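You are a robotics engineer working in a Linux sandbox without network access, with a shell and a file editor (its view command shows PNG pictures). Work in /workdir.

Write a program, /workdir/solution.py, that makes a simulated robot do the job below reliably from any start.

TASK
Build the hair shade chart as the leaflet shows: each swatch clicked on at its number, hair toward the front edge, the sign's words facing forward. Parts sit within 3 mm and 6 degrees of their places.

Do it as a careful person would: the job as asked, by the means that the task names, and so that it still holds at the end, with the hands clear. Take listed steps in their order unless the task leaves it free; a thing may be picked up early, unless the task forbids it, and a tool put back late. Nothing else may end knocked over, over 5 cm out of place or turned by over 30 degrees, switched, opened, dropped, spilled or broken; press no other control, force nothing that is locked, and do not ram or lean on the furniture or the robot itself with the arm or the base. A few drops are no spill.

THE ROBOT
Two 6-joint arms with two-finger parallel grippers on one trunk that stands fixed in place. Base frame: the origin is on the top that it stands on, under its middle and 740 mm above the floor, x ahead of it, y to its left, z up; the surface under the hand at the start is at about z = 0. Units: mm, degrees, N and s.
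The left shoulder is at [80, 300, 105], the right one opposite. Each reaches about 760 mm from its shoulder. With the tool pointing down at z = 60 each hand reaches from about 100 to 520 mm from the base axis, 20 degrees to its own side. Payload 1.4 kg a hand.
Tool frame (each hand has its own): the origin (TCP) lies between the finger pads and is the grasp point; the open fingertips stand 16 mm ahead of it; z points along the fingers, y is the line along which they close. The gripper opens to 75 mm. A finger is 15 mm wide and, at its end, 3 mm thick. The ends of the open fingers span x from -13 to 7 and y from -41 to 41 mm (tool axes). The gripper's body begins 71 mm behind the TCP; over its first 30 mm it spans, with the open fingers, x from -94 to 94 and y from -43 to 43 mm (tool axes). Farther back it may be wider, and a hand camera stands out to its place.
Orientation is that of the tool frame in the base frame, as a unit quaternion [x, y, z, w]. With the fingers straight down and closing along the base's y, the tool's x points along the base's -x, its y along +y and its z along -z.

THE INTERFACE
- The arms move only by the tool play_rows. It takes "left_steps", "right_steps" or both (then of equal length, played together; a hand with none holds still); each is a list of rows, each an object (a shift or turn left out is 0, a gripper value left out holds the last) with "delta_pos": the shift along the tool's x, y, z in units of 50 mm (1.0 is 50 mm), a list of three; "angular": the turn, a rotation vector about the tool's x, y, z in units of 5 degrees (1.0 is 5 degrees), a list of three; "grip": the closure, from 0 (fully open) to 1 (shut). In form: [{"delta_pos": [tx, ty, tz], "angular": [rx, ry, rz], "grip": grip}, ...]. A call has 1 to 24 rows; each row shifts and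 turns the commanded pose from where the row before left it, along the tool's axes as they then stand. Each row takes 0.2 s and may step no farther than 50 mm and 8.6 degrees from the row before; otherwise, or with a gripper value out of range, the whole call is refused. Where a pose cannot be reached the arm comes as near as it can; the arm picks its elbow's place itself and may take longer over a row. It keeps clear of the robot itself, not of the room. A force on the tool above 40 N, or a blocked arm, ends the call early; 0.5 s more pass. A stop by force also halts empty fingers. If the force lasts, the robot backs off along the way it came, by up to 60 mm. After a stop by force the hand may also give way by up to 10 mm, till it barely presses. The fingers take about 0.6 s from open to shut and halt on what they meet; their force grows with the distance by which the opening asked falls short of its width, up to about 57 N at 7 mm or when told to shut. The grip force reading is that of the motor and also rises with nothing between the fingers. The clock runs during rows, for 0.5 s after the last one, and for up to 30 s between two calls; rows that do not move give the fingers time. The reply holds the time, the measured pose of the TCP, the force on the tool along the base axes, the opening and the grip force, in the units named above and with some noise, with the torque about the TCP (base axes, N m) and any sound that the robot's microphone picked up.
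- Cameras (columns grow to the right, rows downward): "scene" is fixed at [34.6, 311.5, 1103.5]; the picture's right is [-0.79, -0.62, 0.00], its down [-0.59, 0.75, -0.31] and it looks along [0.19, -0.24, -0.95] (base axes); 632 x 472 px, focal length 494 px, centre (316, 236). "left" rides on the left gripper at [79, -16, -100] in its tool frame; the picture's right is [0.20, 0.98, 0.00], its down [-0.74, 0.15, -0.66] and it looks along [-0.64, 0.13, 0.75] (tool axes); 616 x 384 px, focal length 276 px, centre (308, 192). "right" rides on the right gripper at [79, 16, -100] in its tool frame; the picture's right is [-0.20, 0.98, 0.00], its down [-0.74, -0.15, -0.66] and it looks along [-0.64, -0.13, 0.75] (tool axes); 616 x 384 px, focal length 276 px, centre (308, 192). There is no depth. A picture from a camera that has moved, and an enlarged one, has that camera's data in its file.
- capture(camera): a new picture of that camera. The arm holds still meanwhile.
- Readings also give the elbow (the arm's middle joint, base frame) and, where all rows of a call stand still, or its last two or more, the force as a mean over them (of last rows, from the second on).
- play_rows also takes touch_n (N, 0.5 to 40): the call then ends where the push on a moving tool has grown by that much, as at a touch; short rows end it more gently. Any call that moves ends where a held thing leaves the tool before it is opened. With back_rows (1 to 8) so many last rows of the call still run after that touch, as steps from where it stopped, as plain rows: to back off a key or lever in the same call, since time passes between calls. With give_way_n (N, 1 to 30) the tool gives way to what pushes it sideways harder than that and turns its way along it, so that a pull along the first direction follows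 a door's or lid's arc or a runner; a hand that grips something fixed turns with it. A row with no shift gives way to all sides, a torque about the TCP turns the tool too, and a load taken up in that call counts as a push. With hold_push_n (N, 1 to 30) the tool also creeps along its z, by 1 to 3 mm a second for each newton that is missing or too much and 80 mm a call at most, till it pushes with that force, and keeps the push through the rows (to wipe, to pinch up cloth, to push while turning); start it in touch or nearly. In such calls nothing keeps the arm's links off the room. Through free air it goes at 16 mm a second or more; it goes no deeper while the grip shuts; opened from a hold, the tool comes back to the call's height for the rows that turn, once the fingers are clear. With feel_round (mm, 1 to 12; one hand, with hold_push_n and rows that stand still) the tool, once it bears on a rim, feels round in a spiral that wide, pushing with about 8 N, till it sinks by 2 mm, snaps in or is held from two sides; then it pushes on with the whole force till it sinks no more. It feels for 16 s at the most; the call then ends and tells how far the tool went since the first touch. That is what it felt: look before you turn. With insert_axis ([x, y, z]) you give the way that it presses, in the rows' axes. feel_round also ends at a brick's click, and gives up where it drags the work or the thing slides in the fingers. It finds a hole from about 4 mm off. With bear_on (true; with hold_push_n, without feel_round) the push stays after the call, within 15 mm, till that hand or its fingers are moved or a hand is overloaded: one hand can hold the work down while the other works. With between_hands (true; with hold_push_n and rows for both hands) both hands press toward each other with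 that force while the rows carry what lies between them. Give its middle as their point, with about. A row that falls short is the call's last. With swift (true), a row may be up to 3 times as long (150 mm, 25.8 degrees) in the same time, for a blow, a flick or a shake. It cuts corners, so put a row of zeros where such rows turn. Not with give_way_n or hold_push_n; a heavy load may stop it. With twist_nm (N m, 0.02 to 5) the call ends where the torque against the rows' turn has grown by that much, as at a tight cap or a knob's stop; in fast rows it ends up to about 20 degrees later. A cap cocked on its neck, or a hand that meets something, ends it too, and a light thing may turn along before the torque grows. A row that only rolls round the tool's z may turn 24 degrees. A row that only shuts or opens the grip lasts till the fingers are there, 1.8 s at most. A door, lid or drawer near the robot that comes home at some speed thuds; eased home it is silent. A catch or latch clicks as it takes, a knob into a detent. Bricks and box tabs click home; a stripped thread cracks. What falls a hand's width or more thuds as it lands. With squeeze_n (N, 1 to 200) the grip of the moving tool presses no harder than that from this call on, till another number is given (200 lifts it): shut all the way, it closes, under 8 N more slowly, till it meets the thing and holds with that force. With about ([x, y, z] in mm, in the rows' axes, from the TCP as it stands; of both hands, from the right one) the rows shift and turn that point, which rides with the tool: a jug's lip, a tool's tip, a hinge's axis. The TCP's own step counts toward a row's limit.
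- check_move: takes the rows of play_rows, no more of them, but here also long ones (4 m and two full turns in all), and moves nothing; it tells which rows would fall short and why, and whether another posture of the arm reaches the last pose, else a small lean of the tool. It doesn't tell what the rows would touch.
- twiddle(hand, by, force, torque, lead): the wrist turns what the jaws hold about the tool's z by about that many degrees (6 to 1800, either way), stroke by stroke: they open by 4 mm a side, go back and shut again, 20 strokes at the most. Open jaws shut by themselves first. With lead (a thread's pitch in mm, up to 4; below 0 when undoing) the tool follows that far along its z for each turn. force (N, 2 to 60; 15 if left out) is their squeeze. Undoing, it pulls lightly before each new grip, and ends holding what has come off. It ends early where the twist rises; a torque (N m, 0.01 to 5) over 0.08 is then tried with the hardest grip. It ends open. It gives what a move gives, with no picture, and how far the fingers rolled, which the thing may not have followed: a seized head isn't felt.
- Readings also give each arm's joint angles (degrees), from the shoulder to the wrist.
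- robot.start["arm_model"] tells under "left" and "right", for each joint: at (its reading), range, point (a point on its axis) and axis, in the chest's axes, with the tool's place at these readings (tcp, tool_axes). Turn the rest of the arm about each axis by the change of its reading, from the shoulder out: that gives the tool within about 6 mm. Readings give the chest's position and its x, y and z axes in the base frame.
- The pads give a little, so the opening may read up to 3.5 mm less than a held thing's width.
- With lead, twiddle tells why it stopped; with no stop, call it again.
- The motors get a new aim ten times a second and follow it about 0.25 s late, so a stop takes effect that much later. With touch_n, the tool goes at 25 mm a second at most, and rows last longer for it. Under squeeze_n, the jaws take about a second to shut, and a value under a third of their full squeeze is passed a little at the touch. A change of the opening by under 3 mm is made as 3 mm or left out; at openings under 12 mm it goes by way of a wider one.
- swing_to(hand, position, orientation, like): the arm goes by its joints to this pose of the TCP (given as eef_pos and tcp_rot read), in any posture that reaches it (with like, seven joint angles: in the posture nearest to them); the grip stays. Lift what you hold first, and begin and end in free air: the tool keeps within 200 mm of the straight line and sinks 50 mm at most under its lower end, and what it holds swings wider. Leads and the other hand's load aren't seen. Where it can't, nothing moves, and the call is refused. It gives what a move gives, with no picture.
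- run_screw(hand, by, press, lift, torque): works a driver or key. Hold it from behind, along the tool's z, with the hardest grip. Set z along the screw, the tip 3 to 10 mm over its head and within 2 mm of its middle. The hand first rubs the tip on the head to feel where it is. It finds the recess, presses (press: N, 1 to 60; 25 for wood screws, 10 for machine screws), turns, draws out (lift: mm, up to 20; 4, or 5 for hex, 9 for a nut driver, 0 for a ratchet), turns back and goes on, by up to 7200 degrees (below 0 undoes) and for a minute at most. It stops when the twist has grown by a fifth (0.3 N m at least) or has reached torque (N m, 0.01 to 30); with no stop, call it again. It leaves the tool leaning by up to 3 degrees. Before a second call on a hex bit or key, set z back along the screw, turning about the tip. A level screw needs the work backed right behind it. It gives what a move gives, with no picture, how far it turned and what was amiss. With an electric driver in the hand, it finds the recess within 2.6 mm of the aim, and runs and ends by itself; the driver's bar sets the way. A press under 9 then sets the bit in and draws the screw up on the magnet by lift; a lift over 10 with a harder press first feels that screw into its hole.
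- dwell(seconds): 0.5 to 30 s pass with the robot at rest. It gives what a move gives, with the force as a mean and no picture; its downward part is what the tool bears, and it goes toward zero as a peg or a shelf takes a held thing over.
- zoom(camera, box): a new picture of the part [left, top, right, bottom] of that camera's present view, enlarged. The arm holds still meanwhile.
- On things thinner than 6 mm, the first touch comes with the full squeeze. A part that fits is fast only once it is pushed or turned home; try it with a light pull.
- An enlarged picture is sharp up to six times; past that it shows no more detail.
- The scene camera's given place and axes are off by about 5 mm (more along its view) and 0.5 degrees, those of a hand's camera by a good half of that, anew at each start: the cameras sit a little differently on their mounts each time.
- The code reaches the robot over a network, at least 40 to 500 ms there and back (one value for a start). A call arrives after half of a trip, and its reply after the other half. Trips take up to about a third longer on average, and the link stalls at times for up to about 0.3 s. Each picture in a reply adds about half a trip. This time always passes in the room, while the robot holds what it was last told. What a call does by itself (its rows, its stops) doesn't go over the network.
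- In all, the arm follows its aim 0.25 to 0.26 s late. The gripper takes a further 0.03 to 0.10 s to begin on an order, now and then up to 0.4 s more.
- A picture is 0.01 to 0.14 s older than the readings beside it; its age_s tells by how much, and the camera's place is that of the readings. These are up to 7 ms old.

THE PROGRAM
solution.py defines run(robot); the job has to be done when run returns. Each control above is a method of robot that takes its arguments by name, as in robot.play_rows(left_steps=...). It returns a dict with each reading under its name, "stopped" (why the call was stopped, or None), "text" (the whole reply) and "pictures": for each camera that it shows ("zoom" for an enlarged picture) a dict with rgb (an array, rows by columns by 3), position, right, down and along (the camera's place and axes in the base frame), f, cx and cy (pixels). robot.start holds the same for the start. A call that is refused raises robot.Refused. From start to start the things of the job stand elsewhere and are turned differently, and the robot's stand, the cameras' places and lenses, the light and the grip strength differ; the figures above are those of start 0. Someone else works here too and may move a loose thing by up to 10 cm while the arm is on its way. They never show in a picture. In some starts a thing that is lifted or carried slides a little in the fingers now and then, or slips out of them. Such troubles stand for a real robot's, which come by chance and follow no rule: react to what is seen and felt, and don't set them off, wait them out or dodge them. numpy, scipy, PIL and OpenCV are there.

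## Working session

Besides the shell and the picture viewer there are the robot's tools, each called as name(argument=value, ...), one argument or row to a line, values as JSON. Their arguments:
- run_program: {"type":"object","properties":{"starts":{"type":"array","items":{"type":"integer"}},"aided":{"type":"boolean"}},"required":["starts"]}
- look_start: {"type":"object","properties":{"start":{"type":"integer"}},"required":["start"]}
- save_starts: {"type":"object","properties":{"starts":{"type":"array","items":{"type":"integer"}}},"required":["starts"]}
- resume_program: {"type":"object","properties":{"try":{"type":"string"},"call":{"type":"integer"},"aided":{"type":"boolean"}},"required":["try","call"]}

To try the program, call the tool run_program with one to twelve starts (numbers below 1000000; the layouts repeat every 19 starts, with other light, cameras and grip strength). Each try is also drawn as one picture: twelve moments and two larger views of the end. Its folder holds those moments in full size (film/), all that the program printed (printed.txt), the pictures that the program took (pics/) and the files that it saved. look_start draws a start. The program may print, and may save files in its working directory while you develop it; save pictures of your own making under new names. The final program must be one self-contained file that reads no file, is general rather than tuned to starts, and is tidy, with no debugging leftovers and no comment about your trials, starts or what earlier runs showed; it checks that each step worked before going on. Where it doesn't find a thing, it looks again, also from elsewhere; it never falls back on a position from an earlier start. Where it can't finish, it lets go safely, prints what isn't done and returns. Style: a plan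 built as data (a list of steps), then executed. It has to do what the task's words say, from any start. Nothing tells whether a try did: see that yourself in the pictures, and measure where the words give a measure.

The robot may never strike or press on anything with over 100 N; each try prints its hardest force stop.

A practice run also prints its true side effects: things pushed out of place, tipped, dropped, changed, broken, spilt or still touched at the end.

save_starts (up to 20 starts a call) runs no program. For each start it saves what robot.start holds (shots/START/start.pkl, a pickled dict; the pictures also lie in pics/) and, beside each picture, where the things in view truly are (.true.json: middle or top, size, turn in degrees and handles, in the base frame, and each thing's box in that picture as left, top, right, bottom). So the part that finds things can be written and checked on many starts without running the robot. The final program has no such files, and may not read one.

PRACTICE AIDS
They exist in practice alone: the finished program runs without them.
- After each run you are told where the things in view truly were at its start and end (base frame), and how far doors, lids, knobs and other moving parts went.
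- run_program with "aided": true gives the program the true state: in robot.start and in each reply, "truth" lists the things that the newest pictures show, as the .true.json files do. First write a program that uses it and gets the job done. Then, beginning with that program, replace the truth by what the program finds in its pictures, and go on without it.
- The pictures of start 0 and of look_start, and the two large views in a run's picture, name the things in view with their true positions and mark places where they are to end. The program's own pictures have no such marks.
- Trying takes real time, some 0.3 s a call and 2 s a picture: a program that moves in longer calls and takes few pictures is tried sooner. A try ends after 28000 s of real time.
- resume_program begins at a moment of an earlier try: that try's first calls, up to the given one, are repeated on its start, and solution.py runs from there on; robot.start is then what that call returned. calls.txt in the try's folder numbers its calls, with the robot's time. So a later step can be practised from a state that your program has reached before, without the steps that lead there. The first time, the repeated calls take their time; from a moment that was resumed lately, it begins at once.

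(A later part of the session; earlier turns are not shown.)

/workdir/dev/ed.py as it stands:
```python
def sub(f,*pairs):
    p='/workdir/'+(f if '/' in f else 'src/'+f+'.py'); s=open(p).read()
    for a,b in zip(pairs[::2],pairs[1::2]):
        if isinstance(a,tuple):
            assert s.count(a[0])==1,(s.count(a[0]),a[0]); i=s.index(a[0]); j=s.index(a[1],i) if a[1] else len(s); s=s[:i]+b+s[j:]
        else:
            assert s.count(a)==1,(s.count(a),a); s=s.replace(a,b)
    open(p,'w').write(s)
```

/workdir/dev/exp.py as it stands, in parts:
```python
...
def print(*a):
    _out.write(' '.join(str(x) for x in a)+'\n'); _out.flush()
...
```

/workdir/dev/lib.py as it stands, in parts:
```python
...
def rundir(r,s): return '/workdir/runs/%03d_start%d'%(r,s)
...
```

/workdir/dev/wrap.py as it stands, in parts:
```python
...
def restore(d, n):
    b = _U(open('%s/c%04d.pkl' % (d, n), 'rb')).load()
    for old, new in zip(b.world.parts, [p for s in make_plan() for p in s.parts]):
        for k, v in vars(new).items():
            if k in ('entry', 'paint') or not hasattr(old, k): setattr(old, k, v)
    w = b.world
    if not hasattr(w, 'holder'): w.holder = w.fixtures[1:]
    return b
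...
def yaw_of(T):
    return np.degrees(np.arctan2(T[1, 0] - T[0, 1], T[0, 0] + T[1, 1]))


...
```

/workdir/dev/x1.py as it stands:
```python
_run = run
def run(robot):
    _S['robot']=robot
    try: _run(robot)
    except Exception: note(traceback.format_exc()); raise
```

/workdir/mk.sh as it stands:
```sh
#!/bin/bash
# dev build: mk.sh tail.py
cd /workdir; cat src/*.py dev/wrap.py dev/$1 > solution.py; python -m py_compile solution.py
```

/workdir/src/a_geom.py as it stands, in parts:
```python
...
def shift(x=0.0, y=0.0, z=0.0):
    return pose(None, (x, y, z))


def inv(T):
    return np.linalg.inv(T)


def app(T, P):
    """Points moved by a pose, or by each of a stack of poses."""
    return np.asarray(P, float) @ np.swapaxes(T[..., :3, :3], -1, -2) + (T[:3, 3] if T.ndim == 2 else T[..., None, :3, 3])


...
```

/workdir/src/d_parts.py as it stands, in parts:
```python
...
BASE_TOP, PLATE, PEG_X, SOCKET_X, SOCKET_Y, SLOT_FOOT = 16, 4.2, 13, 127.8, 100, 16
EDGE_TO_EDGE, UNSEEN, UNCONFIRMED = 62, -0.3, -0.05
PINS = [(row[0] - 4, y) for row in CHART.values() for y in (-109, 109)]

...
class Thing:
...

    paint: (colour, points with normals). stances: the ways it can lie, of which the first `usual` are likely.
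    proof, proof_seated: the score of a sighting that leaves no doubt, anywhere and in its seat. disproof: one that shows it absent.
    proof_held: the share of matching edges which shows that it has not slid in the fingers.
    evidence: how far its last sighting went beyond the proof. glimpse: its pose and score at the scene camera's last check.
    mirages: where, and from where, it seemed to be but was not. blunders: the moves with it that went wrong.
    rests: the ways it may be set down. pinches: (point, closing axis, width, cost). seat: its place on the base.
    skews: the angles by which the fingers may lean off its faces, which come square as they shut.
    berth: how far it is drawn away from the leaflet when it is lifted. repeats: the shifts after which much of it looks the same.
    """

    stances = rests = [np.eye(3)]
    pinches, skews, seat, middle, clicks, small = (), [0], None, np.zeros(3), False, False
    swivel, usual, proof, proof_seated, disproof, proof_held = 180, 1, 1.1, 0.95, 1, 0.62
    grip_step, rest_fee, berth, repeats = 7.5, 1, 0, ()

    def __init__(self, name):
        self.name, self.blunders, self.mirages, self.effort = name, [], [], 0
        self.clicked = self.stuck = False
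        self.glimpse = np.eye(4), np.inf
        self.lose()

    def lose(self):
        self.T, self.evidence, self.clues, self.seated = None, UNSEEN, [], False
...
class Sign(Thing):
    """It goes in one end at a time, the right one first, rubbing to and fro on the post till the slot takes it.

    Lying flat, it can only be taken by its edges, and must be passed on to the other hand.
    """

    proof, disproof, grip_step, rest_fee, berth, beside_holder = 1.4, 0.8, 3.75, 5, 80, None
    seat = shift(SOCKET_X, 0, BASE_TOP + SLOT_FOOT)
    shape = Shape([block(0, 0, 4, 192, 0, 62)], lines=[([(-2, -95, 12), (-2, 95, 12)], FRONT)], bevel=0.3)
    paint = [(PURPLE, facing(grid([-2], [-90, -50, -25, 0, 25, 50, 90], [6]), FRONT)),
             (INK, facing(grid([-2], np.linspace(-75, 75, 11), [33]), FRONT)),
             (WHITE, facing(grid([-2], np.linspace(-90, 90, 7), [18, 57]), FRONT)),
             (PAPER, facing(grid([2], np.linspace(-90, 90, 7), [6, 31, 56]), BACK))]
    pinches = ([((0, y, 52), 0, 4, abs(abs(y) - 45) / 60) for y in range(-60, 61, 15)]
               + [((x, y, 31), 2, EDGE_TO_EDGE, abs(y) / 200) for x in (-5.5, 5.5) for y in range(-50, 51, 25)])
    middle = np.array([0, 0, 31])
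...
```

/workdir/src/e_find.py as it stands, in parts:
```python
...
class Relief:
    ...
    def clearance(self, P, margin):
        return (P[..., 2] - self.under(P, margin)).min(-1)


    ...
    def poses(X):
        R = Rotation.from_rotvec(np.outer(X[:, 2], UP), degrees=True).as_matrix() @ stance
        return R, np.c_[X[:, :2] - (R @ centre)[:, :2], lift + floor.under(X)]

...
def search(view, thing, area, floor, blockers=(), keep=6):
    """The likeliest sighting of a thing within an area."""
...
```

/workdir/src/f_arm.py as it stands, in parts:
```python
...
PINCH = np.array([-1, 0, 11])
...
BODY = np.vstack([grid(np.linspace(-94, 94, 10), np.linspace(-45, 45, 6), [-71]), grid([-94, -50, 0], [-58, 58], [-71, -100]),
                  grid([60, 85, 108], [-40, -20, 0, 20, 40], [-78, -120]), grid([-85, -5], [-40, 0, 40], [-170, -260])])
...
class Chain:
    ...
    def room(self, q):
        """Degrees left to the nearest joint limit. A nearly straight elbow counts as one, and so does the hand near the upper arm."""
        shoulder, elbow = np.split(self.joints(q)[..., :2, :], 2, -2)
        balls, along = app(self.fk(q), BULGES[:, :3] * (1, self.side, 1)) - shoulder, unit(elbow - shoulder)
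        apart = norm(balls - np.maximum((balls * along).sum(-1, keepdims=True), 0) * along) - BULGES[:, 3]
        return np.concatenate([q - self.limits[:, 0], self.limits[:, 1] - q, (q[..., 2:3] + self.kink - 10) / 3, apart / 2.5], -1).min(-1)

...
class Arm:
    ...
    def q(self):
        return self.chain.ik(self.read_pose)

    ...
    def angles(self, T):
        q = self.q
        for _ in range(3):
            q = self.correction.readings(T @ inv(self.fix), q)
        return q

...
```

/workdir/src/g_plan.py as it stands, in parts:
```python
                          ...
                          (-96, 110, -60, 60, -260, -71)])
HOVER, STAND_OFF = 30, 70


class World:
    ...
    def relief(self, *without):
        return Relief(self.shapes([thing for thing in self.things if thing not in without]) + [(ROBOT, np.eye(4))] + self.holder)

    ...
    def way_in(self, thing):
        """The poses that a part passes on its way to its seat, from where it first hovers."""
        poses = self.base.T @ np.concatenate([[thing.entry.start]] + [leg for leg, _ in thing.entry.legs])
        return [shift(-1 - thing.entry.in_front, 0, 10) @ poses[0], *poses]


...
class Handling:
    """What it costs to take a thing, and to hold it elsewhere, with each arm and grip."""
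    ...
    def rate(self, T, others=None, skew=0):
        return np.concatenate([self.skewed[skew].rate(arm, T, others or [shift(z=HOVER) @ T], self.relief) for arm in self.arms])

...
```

```bash
cd /workdir && cat > /tmp/a.py <<'EOF'
exec(open('/workdir/dev/lib.py').read())
for r,st,n0 in ((37,327367,476),(37,799723,473)):
  b=restore(rundir(r,st),n0); w=b.world; s=w.parts[-1]
  print(s.T[:3,3],w.leaflet.T[:3,3],yaw_of(w.leaflet.T),w.base.T[:3,3])
  H=Handling(w,b.arms,s); G=H.skewed[0]; n=len(G.poses)
  a=b.arms[1]
  for k in range(n):
    P=G.poses[k]
    if abs(app(P,PINCH)[1]+45)<1 and P[2,2]<-.7 and P[1,2]>.1 and G.widths[k]<10 and P[2,0]<0:
        for T in s.T,shift(z=30)@s.T,H.seat,w.way_in(s)[0]:
            t=T@P; q=a.angles(t); print(P[1:3,2],q.round(),a.chain.room(q).round(1),H.relief.clearance(app(t,BODY),1).round(1),end=' | ')
        print(H.taking[n+k].round(2),H.seating[n+k].round(2))
EOF
python /tmp/a.py
```

```text
[ 471.85 -288.74    5.9 ] [537.26  34.23   5.57] -0.8783761013902444 [346.99  16.36   0.  ]
[ 0.71 -0.71] [ -17.   46.   60.   94.   49. -115.] -6.2 43.8 | [ 0.71 -0.71] [ -17.   46.   52.  101.   49. -116.] -13.2 73.8 | [ 0.71 -0.71] [ 23.  35.  73.  52.  51. -58.] 16.4 62.8 | [ 0.71 -0.71] [ 22.  26.  77.  51.  44. -55.] 17.6 103.2 | inf 0.71
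[ 0.66 -0.75] [ -15.   44.   61.   91.   52. -113.] -3.3 52.9 | [ 0.66 -0.75] [ -15.   44.   54.   98.   52. -113.] -10.3 82.9 | [ 0.66 -0.75] [ 24.  36.  69.  56.  55. -58.] 15.0 52.2 | [ 0.66 -0.75] [ 23.  28.  72.  56.  48. -55.] 16.1 112.2 | inf 0.56
[ 0.61 -0.79] [ -14.   42.   63.   89.   55. -110.] -0.7 62.2 | [ 0.61 -0.79] [ -14.   42.   56.   96.   55. -110.] -7.8 92.2 | [ 0.61 -0.79] [ 25.  38.  64.  60.  58. -58.] 13.4 56.2 | [ 0.61 -0.79] [ 24.  30.  67.  61.  51. -56.] 14.5 106.0 | inf 0.41
[ 0.56 -0.83] [ -12.   41.   64.   86.   59. -107.] 1.5 71.3 | [ 0.56 -0.83] [ -12.   41.   57.   94.   59. -107.] -5.6 101.3 | [ 0.56 -0.83] [ 26.  41.  59.  65.  62. -58.] 11.8 59.9 | [ 0.56 -0.83] [ 25.  32.  62.  65.  55. -56.] 12.7 110.2 | inf 0.39
[ 0.5  -0.87] [ -11.   39.   66.   84.   62. -105.] 3.5 80.5 | [ 0.5  -0.87] [ -11.   40.   58.   92.   62. -105.] -3.6 110.5 | [ 0.5  -0.87] [ 27.  43.  53.  70.  65. -58.] 9.9 63.4 | [ 0.5  -0.87] [ 27.  35.  56.  70.  58. -56.] 10.8 114.3 | inf 1.24
[ 0.44 -0.9 ] [  -9.   38.   67.   83.   66. -103.] 5.2 89.4 | [ 0.44 -0.9 ] [  -9.   38.   60.   90.   66. -103.] -1.8 119.4 | [ 0.44 -0.9 ] [ 29.  46.  47.  75.  69. -58.] 7.8 57.3 | [ 0.44 -0.9 ] [ 28.  38.  50.  75.  62. -56.] 8.7 118.0 | inf inf
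[ 0.38 -0.92] [  -8.   37.   68.   81.   69. -101.] 6.8 97.3 | [ 0.38 -0.92] [  -8.   37.   61.   88.   69. -101.] -0.3 127.3 | [ 0.38 -0.92] [ 30.  50.  39.  80.  72. -57.] 5.2 61.5 | [ 0.38 -0.92] [ 29.  42.  42.  81.  65. -56.] 6.2 121.5 | inf inf
[ 0.32 -0.95] [ -6.  36.  69.  80.  73. -99.] 8.1 105.0 | [ 0.32 -0.95] [ -6.  37.  62.  87.  73. -99.] 1.0 135.0 | [ 0.32 -0.95] [ 31.  56.  28.  88.  75. -57.] 0.3 65.4 | [ 0.32 -0.95] [ 30.  47.  32.  88.  69. -56.] 0.0 115.4 | inf inf
[ 0.26 -0.97] [ -5.  36.  70.  79.  76. -97.] 9.2 112.5 | [ 0.26 -0.97] [ -5.  36.  63.  86.  76. -97.] 2.2 142.5 | [ 0.26 -0.97] [ 32.  63.  13.  97.  78. -56.] -8.9 68.9 | [ 0.26 -0.97] [ 31.  56.  13.  99.  72. -56.] -11.4 119.5 | 0.43 inf
[ 0.2  -0.98] [ -3.  35.  71.  78.  80. -95.] 10.2 117.9 | [ 0.2  -0.98] [ -3.  35.  63.  85.  80. -95.] 3.2 147.9 | [ 0.2  -0.98] [ 33.  64.  13.  98.  82. -55.] -10.4 72.2 | [ 0.2  -0.98] [ 33.  57.  13. 101.  75. -55.] -13.0 123.4 | 0.35 inf
[ 0.13 -0.99] [ -1.  35.  71.  77.  84. -94.] 11.0 123.5 | [ 0.13 -0.99] [ -1.  35.  64.  84.  84. -94.] 4.1 153.5 | [ 0.13 -0.99] [ 34.  64.  13. 100.  85. -55.] -12.0 72.5 | [ 0.13 -0.99] [ 34.  57.  13. 103.  78. -54.] -14.6 127.1 | 0.29 inf
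[ 463.35 -295.85    6.  ] [531.78  11.1    5.57] -1.0003445285522832 [327.24   8.89   0.  ]
[ 0.71 -0.71] [ -18.   41.   67.   87.   47. -119.] -1.2 43.9 | [ 0.71 -0.71] [ -18.   41.   61.   94.   47. -119.] -5.7 73.9 | [ 0.71 -0.71] [ 24.  30.  79.  46.  48. -63.] 18.5 62.7 | [ 0.71 -0.71] [ 23.  22.  82.  46.  41. -59.] 19.4 103.2 | inf 0.69
[ 0.66 -0.75] [ -16.   39.   69.   84.   50. -116.] 1.7 53.0 | [ 0.66 -0.75] [ -16.   39.   62.   91.   50. -116.] -3.0 83.0 | [ 0.66 -0.75] [ 25.  32.  76.  50.  52. -63.] 17.3 52.1 | [ 0.66 -0.75] [ 24.  24.  78.  51.  45. -60.] 18.0 101.4 | inf 0.54
[ 0.61 -0.79] [ -15.   37.   70.   82.   53. -114.] 4.4 62.3 | [ 0.61 -0.79] [ -15.   37.   64.   89.   53. -114.] -0.6 92.3 | [ 0.61 -0.79] [ 26.  33.  72.  54.  56. -63.] 15.9 56.1 | [ 0.61 -0.79] [ 26.  25.  74.  55.  49. -61.] 16.6 105.9 | inf 0.39
[ 0.56 -0.83] [ -13.   36.   72.   80.   56. -111.] 6.9 71.4 | [ 0.56 -0.83] [ -13.   36.   65.   86.   56. -111.] 1.6 101.4 | [ 0.56 -0.83] [ 28.  35.  67.  58.  59. -63.] 14.6 59.8 | [ 0.56 -0.83] [ 27.  27.  69.  59.  52. -61.] 15.1 110.1 | inf 0.25
[ 0.5  -0.87] [ -12.   35.   73.   78.   60. -109.] 9.2 80.6 | [ 0.5  -0.87] [ -12.   34.   66.   85.   60. -109.] 3.5 110.6 | [ 0.5  -0.87] [ 29.  37.  63.  62.  63. -62.] 13.1 63.3 | [ 0.5  -0.87] [ 28.  29.  64.  64.  56. -61.] 13.6 114.2 | 0.47 0.12
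[ 0.44 -0.9 ] [ -10.   33.   74.   76.   63. -107.] 11.3 89.5 | [ 0.44 -0.9 ] [ -10.   33.   67.   83.   63. -107.] 5.1 119.5 | [ 0.44 -0.9 ] [ 30.  40.  58.  66.  66. -62.] 11.5 57.2 | [ 0.44 -0.9 ] [ 29.  32.  59.  68.  59. -61.] 11.9 117.9 | 0.28 0.28
[ 0.38 -0.92] [  -9.   33.   75.   75.   67. -105.] 13.3 97.4 | [ 0.38 -0.92] [  -9.   32.   68.   81.   67. -105.] 6.6 127.4 | [ 0.38 -0.92] [ 32.  42.  53.  71.  70. -61.] 9.7 61.4 | [ 0.38 -0.92] [ 31.  35.  54.  73.  63. -60.] 10.0 110.8 | 0.14 1.34
[ 0.32 -0.95] [  -7.   32.   76.   73.   71. -103.] 14.6 105.1 | [ 0.32 -0.95] [  -7.   32.   69.   80.   71. -103.] 7.9 135.1 | [ 0.32 -0.95] [ 33.  46.  47.  75.  73. -61.] 7.7 65.3 | [ 0.32 -0.95] [ 32.  38.  48.  78.  66. -60.] 7.9 115.3 | 0.03 inf
[ 0.26 -0.97] [  -5.   31.   76.   72.   74. -101.] 15.8 112.6 | [ 0.26 -0.97] [  -5.   31.   70.   79.   74. -101.] 9.0 142.6 | [ 0.26 -0.97] [ 34.  49.  40.  80.  76. -60.] 5.3 68.8 | [ 0.26 -0.97] [ 33.  42.  40.  83.  70. -60.] 5.1 119.4 | 0.0 inf
[ 0.2  -0.98] [ -4.  31.  77.  71.  78. -99.] 16.7 118.0 | [ 0.2  -0.98] [ -4.  31.  70.  78.  78. -99.] 9.9 148.0 | [ 0.2  -0.98] [ 35.  55.  30.  87.  80. -59.] 1.0 72.1 | [ 0.2  -0.98] [ 35.  47.  30.  90.  73. -59.] -1.6 123.3 | 0.01 inf
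[ 0.13 -0.99] [ -2.  30.  78.  70.  82. -97.] 17.5 123.6 | [ 0.13 -0.99] [ -2.  30.  71.  77.  82. -97.] 10.7 153.6 | [ 0.13 -0.99] [ 36.  63.  13.  97.  83. -59.] -9.0 72.4 | [ 0.13 -0.99] [ 36.  56.  13. 100.  76. -58.] -11.8 127.0 | 0.02 inf
```

```bash
cd /workdir && cat > dev/t32.py <<'EOF'
exec(open('/workdir/dev/lib.py').read())
import re
for d in sorted(glob.glob('/workdir/runs/03[1-7]_*')):
    m=re.search(r'(\d+) \d+ == CHECKPOINT sign',open(d+'/out.txt').read())
    if not m: continue
    try: b=restore(d,int(m[1]))
    except Exception as e: continue
    w=b.world; s=w.parts[-1]; out=''
    if s.T is None: continue
    for HOVER in 30,16:
        H=Handling(w,b.arms,s); G=H.skewed[0]; n=len(G.poses); tot=H.taking+H.seating; k=tot.argmin(); P=G.poses[k%n]
        C=w.way_in(s)[0]@P@b.arms[k//n].mount; Q=app(inv(C)@w.base.T,w.base.paint[0][1][:,:3]); share=(np.abs(Q[:,:2])<Q[:,2:]*(308/276,192/276)).all(1).mean()
        out+=' | %2d %.2f z%.2f x%+.2f y%+.0f see %.2f'%(np.isfinite(tot).sum(),tot[k],P[1,2],P[2,0],app(P,PINCH)[1],share)
    t=open(d+'/out.txt').read()[m.start():]
    print(d[-15:],out,re.findall(r'look \w+ True.* (\d+)\n',t)[:2],t.count('DOWN'))
EOF
python dev/t32.py
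```

```text
ns/031_start137  |  5 2.59 z0.66 x-0.66 y-30 see 0.22 | 13 1.56 z0.66 x-0.66 y-45 see 0.28 ['555', '547'] 2
ns/031_start142  | 49 0.44 z0.50 x-0.50 y-45 see 0.44 | 49 0.44 z0.50 x-0.50 y-45 see 0.44 ['1076', '1001'] 2
ns/031_start143  | 26 1.19 z0.61 x-0.61 y-45 see 0.34 | 31 1.19 z0.61 x-0.61 y-45 see 0.34 ['885', '844'] 2
ns/031_start150  | 24 0.71 z0.56 x-0.56 y-45 see 0.41 | 29 0.58 z0.56 x-0.56 y-45 see 0.41 ['913', '907'] 2
ns/031_start151  | 18 1.38 z0.66 x-0.66 y-45 see 0.28 | 22 1.13 z0.66 x-0.66 y-45 see 0.28 ['716', '649'] 2
031_start440044  |  6 2.32 z0.61 x-0.61 y-45 see 0.34 | 13 1.62 z0.66 x-0.66 y-45 see 0.28 ['867', '787'] 2
ns/032_start153  | 21 2.12 z0.79 x-0.79 y-45 see 0.08 | 22 2.12 z0.79 x-0.79 y-45 see 0.08 ['280', '372'] 2
ns/032_start154  | 29 0.67 z0.56 x-0.56 y-45 see 0.39 | 34 0.67 z0.56 x-0.56 y-45 see 0.39 ['961', '877'] 2
ns/032_start157  | 18 1.17 z0.61 x-0.61 y-45 see 0.33 | 23 0.92 z0.61 x-0.61 y-45 see 0.33 ['826', '798'] 2
ns/032_start159  | 15 1.89 z0.71 x-0.71 y-45 see 0.19 | 20 1.64 z0.71 x-0.71 y-45 see 0.19 ['510', '498'] 2
ns/032_start160  | 16 1.24 z0.61 x-0.61 y-45 see 0.38 | 22 0.98 z0.61 x-0.61 y-45 see 0.38 ['894', '812'] 2
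ns/032_start166  | 32 0.30 z0.50 x-0.50 y-45 see 0.48 | 36 0.25 z0.50 x-0.50 y-45 see 0.48 ['1106', '1014'] 2
033_start319963  | 17 1.61 z0.66 x-0.66 y-45 see 0.28 | 24 1.37 z0.66 x-0.66 y-45 see 0.28 ['743', '662'] 2
033_start448335  | 31 0.91 z0.61 x-0.61 y-45 see 0.33 | 34 0.78 z0.61 x-0.61 y-45 see 0.33 ['818', '725'] 2
033_start777518  |  5 1.94 z0.38 x+0.38 y-60 see 0.88 | 10 1.75 z0.38 x+0.38 y-60 see 0.88 ['1869', '1892'] 2
033_start861643  | 16 1.03 z0.44 x-0.44 y-45 see 0.48 | 24 0.55 z0.50 x-0.50 y-45 see 0.44 ['1140', '1067'] 2
033_start923204  | 33 0.59 z0.44 x-0.44 y-45 see 0.48 | 41 0.35 z0.50 x-0.50 y-45 see 0.44 ['1143', '1016'] 2
034_start375417  |  6 1.69 z0.26 x+0.26 y-60 see 0.78 | 17 1.47 z0.26 x+0.26 y-60 see 0.78 ['1695', '1657'] 2
034_start555628  | 31 1.08 z0.61 x-0.61 y-45 see 0.34 | 36 0.90 z0.61 x-0.61 y-45 see 0.34 ['892', '818'] 2
034_start615200  | 17 1.32 z0.61 x-0.61 y-45 see 0.38 | 21 1.13 z0.66 x-0.66 y-45 see 0.31 ['925', '860'] 2
034_start885291  | 13 1.40 z0.61 x-0.61 y-45 see 0.34 | 19 1.14 z0.61 x-0.61 y-45 see 0.34 ['742', '765'] 3
034_start925553  | 10 1.80 z0.61 x-0.61 y-45 see 0.33 | 16 1.34 z0.66 x-0.66 y-45 see 0.28 ['270', '283'] 2
034_start926039  | 21 0.83 z0.56 x-0.56 y-45 see 0.39 | 26 0.65 z0.56 x-0.56 y-45 see 0.39 ['942', '839'] 2
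035_start241451  | 16 1.33 z0.66 x-0.66 y-45 see 0.31 | 20 1.08 z0.66 x-0.66 y-45 see 0.31 ['783', '753'] 2
/035_start30016  |  8 1.62 z0.44 x+0.44 y-45 see 0.95 | 18 1.38 z0.44 x+0.44 y-45 see 0.95 ['1952', '2011'] 2
035_start383411  | 19 1.34 z0.66 x-0.66 y-45 see 0.30 | 23 1.12 z0.66 x-0.66 y-45 see 0.30 ['768', '666'] 2
035_start408954  | 24 0.89 z0.56 x-0.56 y-45 see 0.41 | 30 0.76 z0.56 x-0.56 y-45 see 0.41 ['965', '894'] 2
035_start943297  |  5 2.62 z0.66 x-0.66 y-30 see 0.22 | 12 1.59 z0.66 x-0.66 y-45 see 0.30 ['365', '490'] 2
035_start995931  | 17 1.34 z0.61 x-0.61 y-45 see 0.36 | 23 1.09 z0.61 x-0.61 y-45 see 0.36 ['899', '801'] 2
036_start116857  | 14 1.78 z0.71 x-0.71 y-45 see 0.19 | 19 1.53 z0.71 x-0.71 y-45 see 0.19 ['573', '525'] 2
/036_start19503  | 44 0.28 z0.50 x-0.50 y-45 see 0.44 | 44 0.28 z0.50 x-0.50 y-45 see 0.44 ['1050', '933'] 2
036_start373220  | 14 1.68 z0.66 x-0.66 y-45 see 0.28 | 21 1.43 z0.66 x-0.66 y-45 see 0.28 ['725', '667'] 2
036_start428279  |  3 1.94 z0.38 x+0.38 y-60 see 0.88 |  9 1.76 z0.38 x+0.38 y-60 see 0.88 ['1776', '1732'] 2
/036_start44956  | 27 0.66 z0.56 x-0.56 y-45 see 0.39 | 31 0.65 z0.56 x-0.56 y-45 see 0.39 ['969', '889'] 2
/036_start91676  | 21 2.03 z0.79 x-0.79 y-45 see 0.08 | 22 2.03 z0.79 x-0.79 y-45 see 0.08 ['363', '289'] 2
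037_start238730  | 30 0.60 z0.50 x-0.50 y-45 see 0.44 | 34 0.34 z0.50 x-0.50 y-45 see 0.44 ['1052', '929'] 2
037_start327367  |  1 3.39 z0.71 x-0.71 y+60 see 0.00 |  9 1.44 z0.38 x+0.38 y-45 see 0.91 ['0', '12'] 2
037_start354469  | 13 1.35 z0.61 x-0.61 y-45 see 0.34 | 19 1.09 z0.61 x-0.61 y-45 see 0.34 ['853', '792'] 2
037_start644739  | 18 0.94 z0.44 x-0.44 y-45 see 0.48 | 27 0.68 z0.44 x-0.44 y-45 see 0.48 ['1158', '1133'] 2
037_start799723  | 35 0.56 z0.44 x-0.44 y-45 see 0.48 | 44 0.32 z0.44 x-0.44 y-45 see 0.48 ['1186', '1083'] 2
037_start928536  |  8 1.95 z0.61 x-0.61 y-45 see 0.36 | 15 1.56 z0.66 x-0.66 y-45 see 0.30 ['873', '786'] 2
```

```bash
cd /workdir && cat > /tmp/e.py <<'EOF'
exec(open('/workdir/dev/ed.py').read())
sub('d_parts',
'    grip_step, rest_fee, berth, repeats = 7.5, 1, 0, ()\n','    grip_step, rest_fee, rise, berth, repeats = 7.5, 1, HOVER, 0, ()\n',
'    berth: how far it is drawn away from the leaflet when it is lifted. repeats: the shifts after which much of it looks the same.\n',
'    rise: how far an arm must be able to lift it straight up. berth: how far it is then drawn away from the leaflet.\n    repeats: the shifts after which much of it looks the same.\n',
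'EDGE_TO_EDGE, UNSEEN, UNCONFIRMED = 62, -0.3, -0.05\n','HOVER, STAND_OFF, EDGE_TO_EDGE = 30, 70, 62\nUNSEEN, UNCONFIRMED = -0.3, -0.05\n',
'    proof, disproof, grip_step, rest_fee, berth, beside_holder = 1.4, 0.8, 3.75, 5, 80, None\n','    proof, disproof, grip_step, rest_fee, rise, berth, beside_holder = 1.4, 0.8, 3.75, 5, 17, 80, None\n')
sub('g_plan','HOVER, STAND_OFF = 30, 70\n','','others or [shift(z=HOVER) @ T]','others or [shift(z=self.thing.rise) @ T]')
EOF
python /tmp/e.py; awk '$1>=132 && $1<=172' runs/037_start928536/out.txt | grep -v "look\|settle" | cut -c1-160; echo;  awk '$1>=312 && $1<=360' runs/037_start327367/out.txt | grep -v "look\|settle" | cut -c1-160
```

```text
134 280   lying swatch 4.0 [-0.48 0.07 0.47 -0.04 -1.22 0.23] [0.71 0.83 0.5 ]
136 285   width 18.6
139 291   in hand swatch 4.0 [-1.81 0.24 0.08 0.02 1.89 0.09] [0.15 0.66 0.08]
141 294   in hand swatch 4.0 [-2.56 0.26 -0.68 0.05 -0.04 0.06] [0.29 0.62 0.19]
141 294   slid? swatch 4.0 [-3.03 0.01 -1.98 0.03 -7.95 -0.02] [ 0.3 0.74 -0.32]
141 294   aim [[-1.28 1.51 2.83]]
142 297   aim [[-1.19 -0.4 0.95]]
143 300   aim [[-1.66 -0.2 -0.8 ]]
144 302   aim [[-0.92 -1.28 -3.06]]
146 308   DOWN [[-1.07 -0.17 5.55]] [-2.1 -0.7 4.4]
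148 311   in hand swatch 4.0 [-1.03 0.26 0.13 0.04 0.63 0.08] [ 0.24 0.66 -0.27]
148 311   aim [[-2.8 1.04 -3.07]]
149 313   aim [[-2.63 0.16 -1.6 ]]
150 316   aim [[-2.39 0.51 0.57]]
151 318   aim [[-2.73 0.94 -0.52]]
153 324   DOWN [[-2.68 0.94 4.41]] [-2.5 0.7 2.6]
156 328   in hand swatch 4.0 [-0.36 0.12 -0.36 0.04 -0.73 0.05] [ 0.25 0.61 -0.33]
156 328   slid? swatch 4.0 [-2.17 0.47 0.11 0.1 4.95 0.26] [0.27 0.84 0.09]
156 328   SLID
156 328   aim [[-4.05 1.51 0.41]]
157 331   aim [[-3.07 -1.02 -3.51]]
158 333   aim [[-2.77 -1.43 -0.99]]
159 335   aim [[-2.56 -0.39 -2.3 ]]
161 341   DOWN [[-1.59 0.13 4.71]] [-3.3 0.6 3.1]
163 344   in hand swatch 4.0 [-0.17 0.17 -0.14 0.08 -0.62 0.01] [0.32 0.8 0.16]
163 344   aim [[-1.21 1.1 -0.38]]
164 347   aim [[-0.54 0.19 1.36]]
165 350   DOWN [[-2.93 1.03 5.2 ]] [-1.9 -1.2 2.1]
167 353   in hand swatch 4.0 [-0. 0.19 0.04 0.05 0.54 0.06] [0.32 0.78 0.05]
167 353   aim [[-2.33 1.26 -0.5 ]]
169 357   aim [[-3.01 0.44 -0.3 ]]
170 359   aim [[-2.57 -0. -0.78]]
171 361   aim [[-2.7 0.44 -2.19]]

313 651   lying swatch V2 [ 0.14 -0.32 0.19 0.94 0.23 -1.09] [0.76 0.86 0.31]
315 657   width 18.9
318 664   in hand swatch V2 [-1.54 -0.01 -0.47 -0.03 -0.34 0.04] [0.19 0.68 0.02]
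320 667   in hand swatch V2 [-1.88 -0.37 -1.12 -0.04 -0.13 -0.12] [0.18 0.78 0.28]
320 667   aim [[-2.66 0.53 0.62]]
321 670   aim [[-0.6 0.49 1.03]]
322 674   DOWN [[-0.86 0.15 5.49]] [-0.1 0.2 0.7]
324 677   in hand swatch V2 [-1.43 -0.35 -0.42 -0.04 0.33 -0.1 ] [ 0.19 0.83 -0.03]
324 677   aim [[-0.35 -0.87 -3.11]]
325 680   aim [[-0.46 -0.47 -1.07]]
326 683   DOWN [[-0.66 -0.58 4.09]] [-1.3 -0.8 1.7]
328 686   in hand swatch V2 [-1.27 -0.28 -0.98 -0.06 -0.55 -0.05] [0.2 0.83 0.08]
328 686   aim [[-1.73 0.72 2.15]]
329 689   aim [[-1.24 -0.68 -1.45]]
330 691   aim [[-1.21 -0.66 -1.21]]
331 694   aim [[-0.98 0.28 -0.58]]
333 700   DOWN [[ 0.1 -0.1 5.46]] [-1.7 -0.4 2.6]
335 703   in hand swatch V2 [-1.46 -0.24 -0.85 -0.05 -0.33 -0.05] [0.19 0.82 0.14]
335 703   aim [[1.18 0.61 1. ]]
336 706   aim [[ 0.25 0.4 -0.64]]
337 709   DOWN [[-1.07 0.11 4.98]] [-1. -0.2 2.5]
339 712   in hand swatch V2 [-1.72 -0.25 -0.8 -0.04 -0.15 -0.06] [0.19 0.81 0.22]
339 712   aim [[ 0.02 0.17 -0.76]]
340 716   DOWN [[0.11 0.16 4.93]] [-0.7 -0.6 2.5]
342 719   in hand swatch V2 [-1.65 -0.26 -0.61 -0.06 -0.08 -0.06] [0.2 0.81 0.12]
342 719   aim [[ 0.11 0.15 -0.71]]
343 723   DOWN [[-0.94 -0.35 1.48]] [-0.6 0.6 1.7]
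346 726   lying swatch V2 [-0.35 -0.12 1.37 -0.15 -3.11 -0.15] [0.64 0.91 0.38]
346 726   RESULT swatch V2 [ 0.12 -0.13 1.38 0. -3.12 -0.15]
348 733    !! {'heard': 'snap'}
348 733   pressed 24 True
348 733 == CHECKPOINT swatch B1 real 1260 cpu 106 rss 587
348 733  move right 0.15 True  [257.46 46.89 20.2 ] -3 0 grip [ 0.26 0. -0.97] [-4. 0. 9.5]
350 737   lying swatch B1 [ 0.03 -0.14 -0.03 -0.57 -0.68 -0.17] [0.76 0.9 0.49]
353 745   width 18.5
356 750   in hand swatch B1 [ 0.5 0.09 0.57 -0.02 -0.92 0.04] [0.16 0.77 0.15]
358 754   in hand swatch B1 [ 0.53 0.14 -0.37 -0.01 -0.01 0.08] [0.15 0.84 0.45]
358 754   aim [[ 0.82 -1.52 -0.88]]
359 757   aim [[-0.35 -0.64 0.43]]
360 760   DOWN [[0.58 0.4 1.05]] [-1. -1. 2.3]
```

```bash
cd /workdir && python - <<'EOF'
import glob,json,os,numpy as np
run={int(d.split('start')[-1]) for d in glob.glob('runs/*start*')}
L=[]
for d in glob.glob('shots/*'):
    s=int(d.split('/')[-1]); f=d+'/pics/000_scene.json'
    if not os.path.exists(f): continue
    p=json.load(open(f)); L.append((round(p['position'][2]),s,s%19,[round(x) for x in p['position'][:2]],s in run))
print(len(L))
for l in sorted(L)[:34]: print(l)
EOF
```

```text
98
(337, 20, 1, [124, -810], True)
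(508, 330033, 3, [-465, -978], True)
(869, 110011, 1, [-583, 907], True)
(920, 550055, 5, [-247, -880], True)
(986, 12, 12, [-84, 492], True)
(997, 23, 4, [-23, -895], True)
(1015, 440044, 4, [-24, -879], True)
(1017, 27, 8, [-314, -864], True)
(1048, 61, 4, [80, 387], False)
(1051, 18, 18, [-5, 337], False)
(1063, 75, 18, [55, 347], False)
(1067, 11, 11, [-1, 320], False)
(1078, 32, 13, [38, 294], True)
(1079, 4, 4, [5, 201], True)
(1086, 30, 11, [51, 299], False)
(1091, 15, 15, [19, 324], False)
(1091, 42, 4, [80, 232], False)
(1091, 45, 7, [15, 288], False)
(1092, 72, 15, [-15, 292], False)
(1095, 59, 2, [60, 366], False)
(1100, 8, 8, [21, 341], True)
(1101, 74, 17, [17, 221], False)
(1104, 0, 0, [35, 312], True)
(1104, 64, 7, [-6, 214], False)
(1105, 1001, 13, [33, 195], False)
(1106, 19, 0, [67, 336], True)
(1107, 17, 17, [34, 215], True)
(1107, 36, 17, [34, 216], True)
(1107, 44, 6, [48, 327], True)
(1108, 38, 0, [0, 240], False)
(1110, 5, 5, [-50, 200], False)
(1110, 55, 17, [32, 197], False)
(1110, 57, 0, [8, 248], False)
(1110, 65, 8, [-24, 266], False)
```

```bash
cd /workdir && python - <<'EOF'
import random
random.seed(38)
L=[]
while len(L)<60:
    s=random.randrange(1000,10**6)
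    if s%19 in (1,2,7,8,10,14,17,11,15,18): L.append(s)
print(L[:20]);print(L[20:40]);print(L[40:])
EOF
df -h /workdir | tail -1
```

```text
[450861, 792159, 760482, 107500, 70448, 385195, 732762, 394144, 638572, 698340, 745599, 346483, 653298, 323813, 497029, 801985, 612153, 421206, 235139, 979898]
[643564, 89467, 513238, 148670, 458841, 259418, 399872, 954789, 645520, 529966, 154127, 263354, 121059, 414676, 308463, 374234, 955309, 440098, 513096, 277681]
[277977, 723965, 724694, 172891, 733391, 83399, 251818, 764976, 261096, 319977, 776607, 31171, 898312, 449503, 980547, 251893, 835673, 70967, 32624, 965106]
/dev/vda        252G   19G   63G  23% /
```

save_starts(
  starts=[450861,792159,760482,107500,70448,385195,732762,394144,638572,698340,745599,346483,653298,323813,497029,801985,612153,421206,235139,979898],
)

```text
shots/450861: start.pkl, pics/000_scene.true.json, pics/000_right.true.json, pics/000_left.true.json
shots/792159: start.pkl, pics/000_scene.true.json, pics/000_right.true.json, pics/000_left.true.json
shots/760482: start.pkl, pics/000_scene.true.json, pics/000_right.true.json, pics/000_left.true.json
shots/107500: start.pkl, pics/000_scene.true.json, pics/000_right.true.json, pics/000_left.true.json
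shots/70448: start.pkl, pics/000_scene.true.json, pics/000_right.true.json, pics/000_left.true.json
shots/385195: start.pkl, pics/000_scene.true.json, pics/000_right.true.json, pics/000_left.true.json
shots/732762: start.pkl, pics/000_scene.true.json, pics/000_right.true.json, pics/000_left.true.json
shots/394144: start.pkl, pics/000_scene.true.json, pics/000_right.true.json, pics/000_left.true.json
shots/638572: start.pkl, pics/000_scene.true.json, pics/000_right.true.json, pics/000_left.true.json
shots/698340: start.pkl, pics/000_scene.true.json, pics/000_right.true.json, pics/000_left.true.json
shots/745599: start.pkl, pics/000_scene.true.json, pics/000_right.true.json, pics/000_left.true.json
shots/346483: start.pkl, pics/000_scene.true.json, pics/000_right.true.json, pics/000_left.true.json
shots/653298: start.pkl, pics/000_scene.true.json, pics/000_right.true.json, pics/000_left.true.json
shots/323813: start.pkl, pics/000_scene.true.json, pics/000_right.true.json, pics/000_left.true.json
shots/497029: start.pkl, pics/000_scene.true.json, pics/000_right.true.json, pics/000_left.true.json
shots/801985: start.pkl, pics/000_scene.true.json, pics/000_right.true.json, pics/000_left.true.json
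shots/612153: start.pkl, pics/000_scene.true.json, pics/000_right.true.json, pics/000_left.true.json
shots/421206: start.pkl, pics/000_scene.true.json, pics/000_right.true.json, pics/000_left.true.json
shots/235139: start.pkl, pics/000_scene.true.json, pics/000_right.true.json, pics/000_left.true.json
shots/979898: start.pkl, pics/000_scene.true.json, pics/000_right.true.json, pics/000_left.true.json
```

save_starts(
  starts=[643564,89467,513238,148670,458841,259418,399872,954789,645520,529966,154127,263354,121059,414676,308463,374234,955309,440098,513096,277681],
)

```text
shots/643564: start.pkl, pics/000_scene.true.json, pics/000_right.true.json, pics/000_left.true.json
shots/89467: start.pkl, pics/000_scene.true.json, pics/000_right.true.json, pics/000_left.true.json
shots/513238: start.pkl, pics/000_scene.true.json, pics/000_right.true.json, pics/000_left.true.json
shots/148670: start.pkl, pics/000_scene.true.json, pics/000_right.true.json, pics/000_left.true.json
shots/458841: start.pkl, pics/000_scene.true.json, pics/000_right.true.json, pics/000_left.true.json
shots/259418: start.pkl, pics/000_scene.true.json, pics/000_right.true.json, pics/000_left.true.json
shots/399872: start.pkl, pics/000_scene.true.json, pics/000_right.true.json, pics/000_left.true.json
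shots/954789: start.pkl, pics/000_scene.true.json, pics/000_right.true.json, pics/000_left.true.json
shots/645520: start.pkl, pics/000_scene.true.json, pics/000_right.true.json, pics/000_left.true.json
shots/529966: start.pkl, pics/000_scene.true.json, pics/000_right.true.json, pics/000_left.true.json
shots/154127: start.pkl, pics/000_scene.true.json, pics/000_right.true.json, pics/000_left.true.json
shots/263354: start.pkl, pics/000_scene.true.json, pics/000_right.true.json, pics/000_left.true.json
shots/121059: start.pkl, pics/000_scene.true.json, pics/000_right.true.json, pics/000_left.true.json
shots/414676: start.pkl, pics/000_scene.true.json, pics/000_right.true.json, pics/000_left.true.json
shots/308463: start.pkl, pics/000_scene.true.json, pics/000_right.true.json, pics/000_left.true.json
shots/374234: start.pkl, pics/000_scene.true.json, pics/000_right.true.json, pics/000_left.true.json
shots/955309: start.pkl, pics/000_scene.true.json, pics/000_right.true.json, pics/000_left.true.json
shots/440098: start.pkl, pics/000_scene.true.json, pics/000_right.true.json, pics/000_left.true.json
shots/513096: start.pkl, pics/000_scene.true.json, pics/000_right.true.json, pics/000_left.true.json
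shots/277681: start.pkl, pics/000_scene.true.json, pics/000_right.true.json, pics/000_left.true.json
```

```bash
cd /workdir && cat > dev/cams.py <<'EOF'
import glob,json,os,numpy as np,cv2
run={int(d.split('start')[-1]) for d in glob.glob('runs/*start*')}
L=[]
for d in glob.glob('shots/*'):
    s=int(d.split('/')[-1]); f=d+'/pics/000_scene.json'
    if not os.path.exists(f) or s in run or s<2000: continue
    p=json.load(open(f)); ims=[cv2.imread(d+'/pics/000_%s.png'%c) for c in('scene','left','right')]
    L.append((round(p['position'][2]),s,s%19,[round(x) for x in p['position'][:2]],[int(np.percentile(i.min(2),97)) for i in ims],[int(i.mean()) for i in ims]))
for l in sorted(L): print(l)
EOF
python dev/cams.py
```

```text
(493, 107500, 17, [-202, 803], [223, 230, 248], [117, 133, 135])
(881, 70448, 15, [40, -657], [215, 224, 214], [116, 116, 115])
(993, 643564, 15, [-74, 471], [240, 233, 235], [139, 123, 118])
(1009, 450861, 10, [-202, 489], [255, 212, 218], [164, 114, 120])
(1072, 259418, 11, [74, 360], [252, 200, 210], [156, 113, 104])
(1083, 346483, 18, [45, 268], [240, 229, 213], [153, 127, 108])
(1086, 612153, 11, [-5, 243], [248, 212, 237], [138, 114, 122])
(1090, 979898, 11, [61, 294], [238, 202, 191], [144, 108, 98])
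(1109, 308463, 17, [96, 265], [224, 206, 191], [143, 108, 100])
(1109, 653298, 2, [75, 332], [248, 221, 222], [160, 125, 119])
(1112, 880088, 8, [-18, 265], [233, 215, 234], [138, 124, 117])
(1113, 529966, 18, [74, 39], [236, 198, 203], [132, 111, 107])
(1114, 955309, 8, [90, 344], [235, 212, 215], [146, 117, 111])
(1115, 394144, 8, [-9, 265], [221, 214, 212], [133, 118, 107])
(1115, 660066, 6, [46, 287], [243, 241, 221], [148, 129, 115])
(1116, 399872, 17, [64, 206], [254, 238, 213], [152, 137, 109])
(1120, 10010, 16, [8, 294], [250, 206, 191], [138, 110, 98])
(1120, 497029, 8, [3, 254], [245, 210, 214], [139, 113, 112])
(1123, 385195, 8, [60, 295], [239, 223, 244], [144, 125, 127])
(1128, 2002, 7, [23, 98], [231, 194, 209], [126, 106, 109])
(1128, 123456, 13, [61, 88], [252, 245, 208], [134, 139, 104])
(1128, 638572, 1, [1, 165], [236, 227, 230], [133, 116, 120])
(1128, 990099, 9, [0, 128], [179, 210, 211], [101, 114, 115])
(1129, 732762, 8, [4, 217], [250, 209, 215], [145, 118, 113])
(1131, 7007, 15, [25, 176], [235, 207, 201], [128, 112, 110])
(1132, 9009, 3, [24, 135], [225, 247, 242], [128, 128, 124])
(1134, 770077, 7, [66, 132], [235, 219, 224], [129, 123, 115])
(1139, 513096, 1, [62, 237], [254, 229, 231], [146, 119, 121])
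(1142, 5005, 8, [86, 239], [232, 195, 215], [136, 105, 104])
(1144, 323813, 15, [30, 89], [236, 227, 224], [134, 126, 116])
(1148, 89467, 15, [64, 118], [243, 243, 219], [133, 135, 111])
(1150, 277681, 15, [46, 43], [248, 247, 226], [134, 133, 115])
(1166, 121059, 10, [-45, 216], [220, 217, 194], [120, 115, 103])
(1171, 374234, 10, [-26, 218], [242, 242, 255], [137, 130, 146])
(1182, 513238, 10, [-187, 909], [255, 243, 232], [197, 131, 125])
(1401, 154127, 18, [-132, 286], [225, 229, 204], [130, 127, 105])
(1428, 263354, 14, [-97, 397], [234, 198, 228], [146, 112, 117])
(1432, 954789, 1, [-195, 129], [243, 221, 216], [148, 112, 115])
(1436, 801985, 14, [-207, 204], [254, 223, 226], [152, 123, 119])
(1437, 792159, 11, [-117, -56], [243, 202, 204], [149, 109, 105])
(1445, 3003, 1, [-148, 240], [242, 216, 215], [133, 111, 115])
(1446, 745599, 1, [-84, 380], [240, 212, 219], [149, 110, 118])
(1447, 235139, 14, [-138, 279], [231, 222, 211], [144, 130, 111])
(1448, 698340, 14, [-147, 255], [198, 212, 241], [119, 117, 128])
(1452, 4004, 14, [-120, 279], [254, 211, 199], [150, 121, 104])
(1452, 760482, 7, [-79, 213], [241, 191, 225], [147, 107, 118])
(1454, 421206, 14, [-100, 297], [236, 208, 231], [145, 116, 119])
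(1456, 440098, 1, [-109, 250], [242, 239, 213], [139, 122, 112])
(1461, 414676, 1, [-105, 187], [229, 215, 208], [134, 115, 107])
(1466, 148670, 14, [-83, 268], [243, 215, 220], [141, 122, 120])
(1468, 458841, 10, [-115, 430], [255, 223, 225], [163, 124, 120])
(1472, 645520, 14, [-62, 267], [219, 221, 238], [134, 126, 123])
```

```bash
cd /workdir && ./mk.sh x1.py && cp -r src keep/src_038
```

```text
(no output)
```

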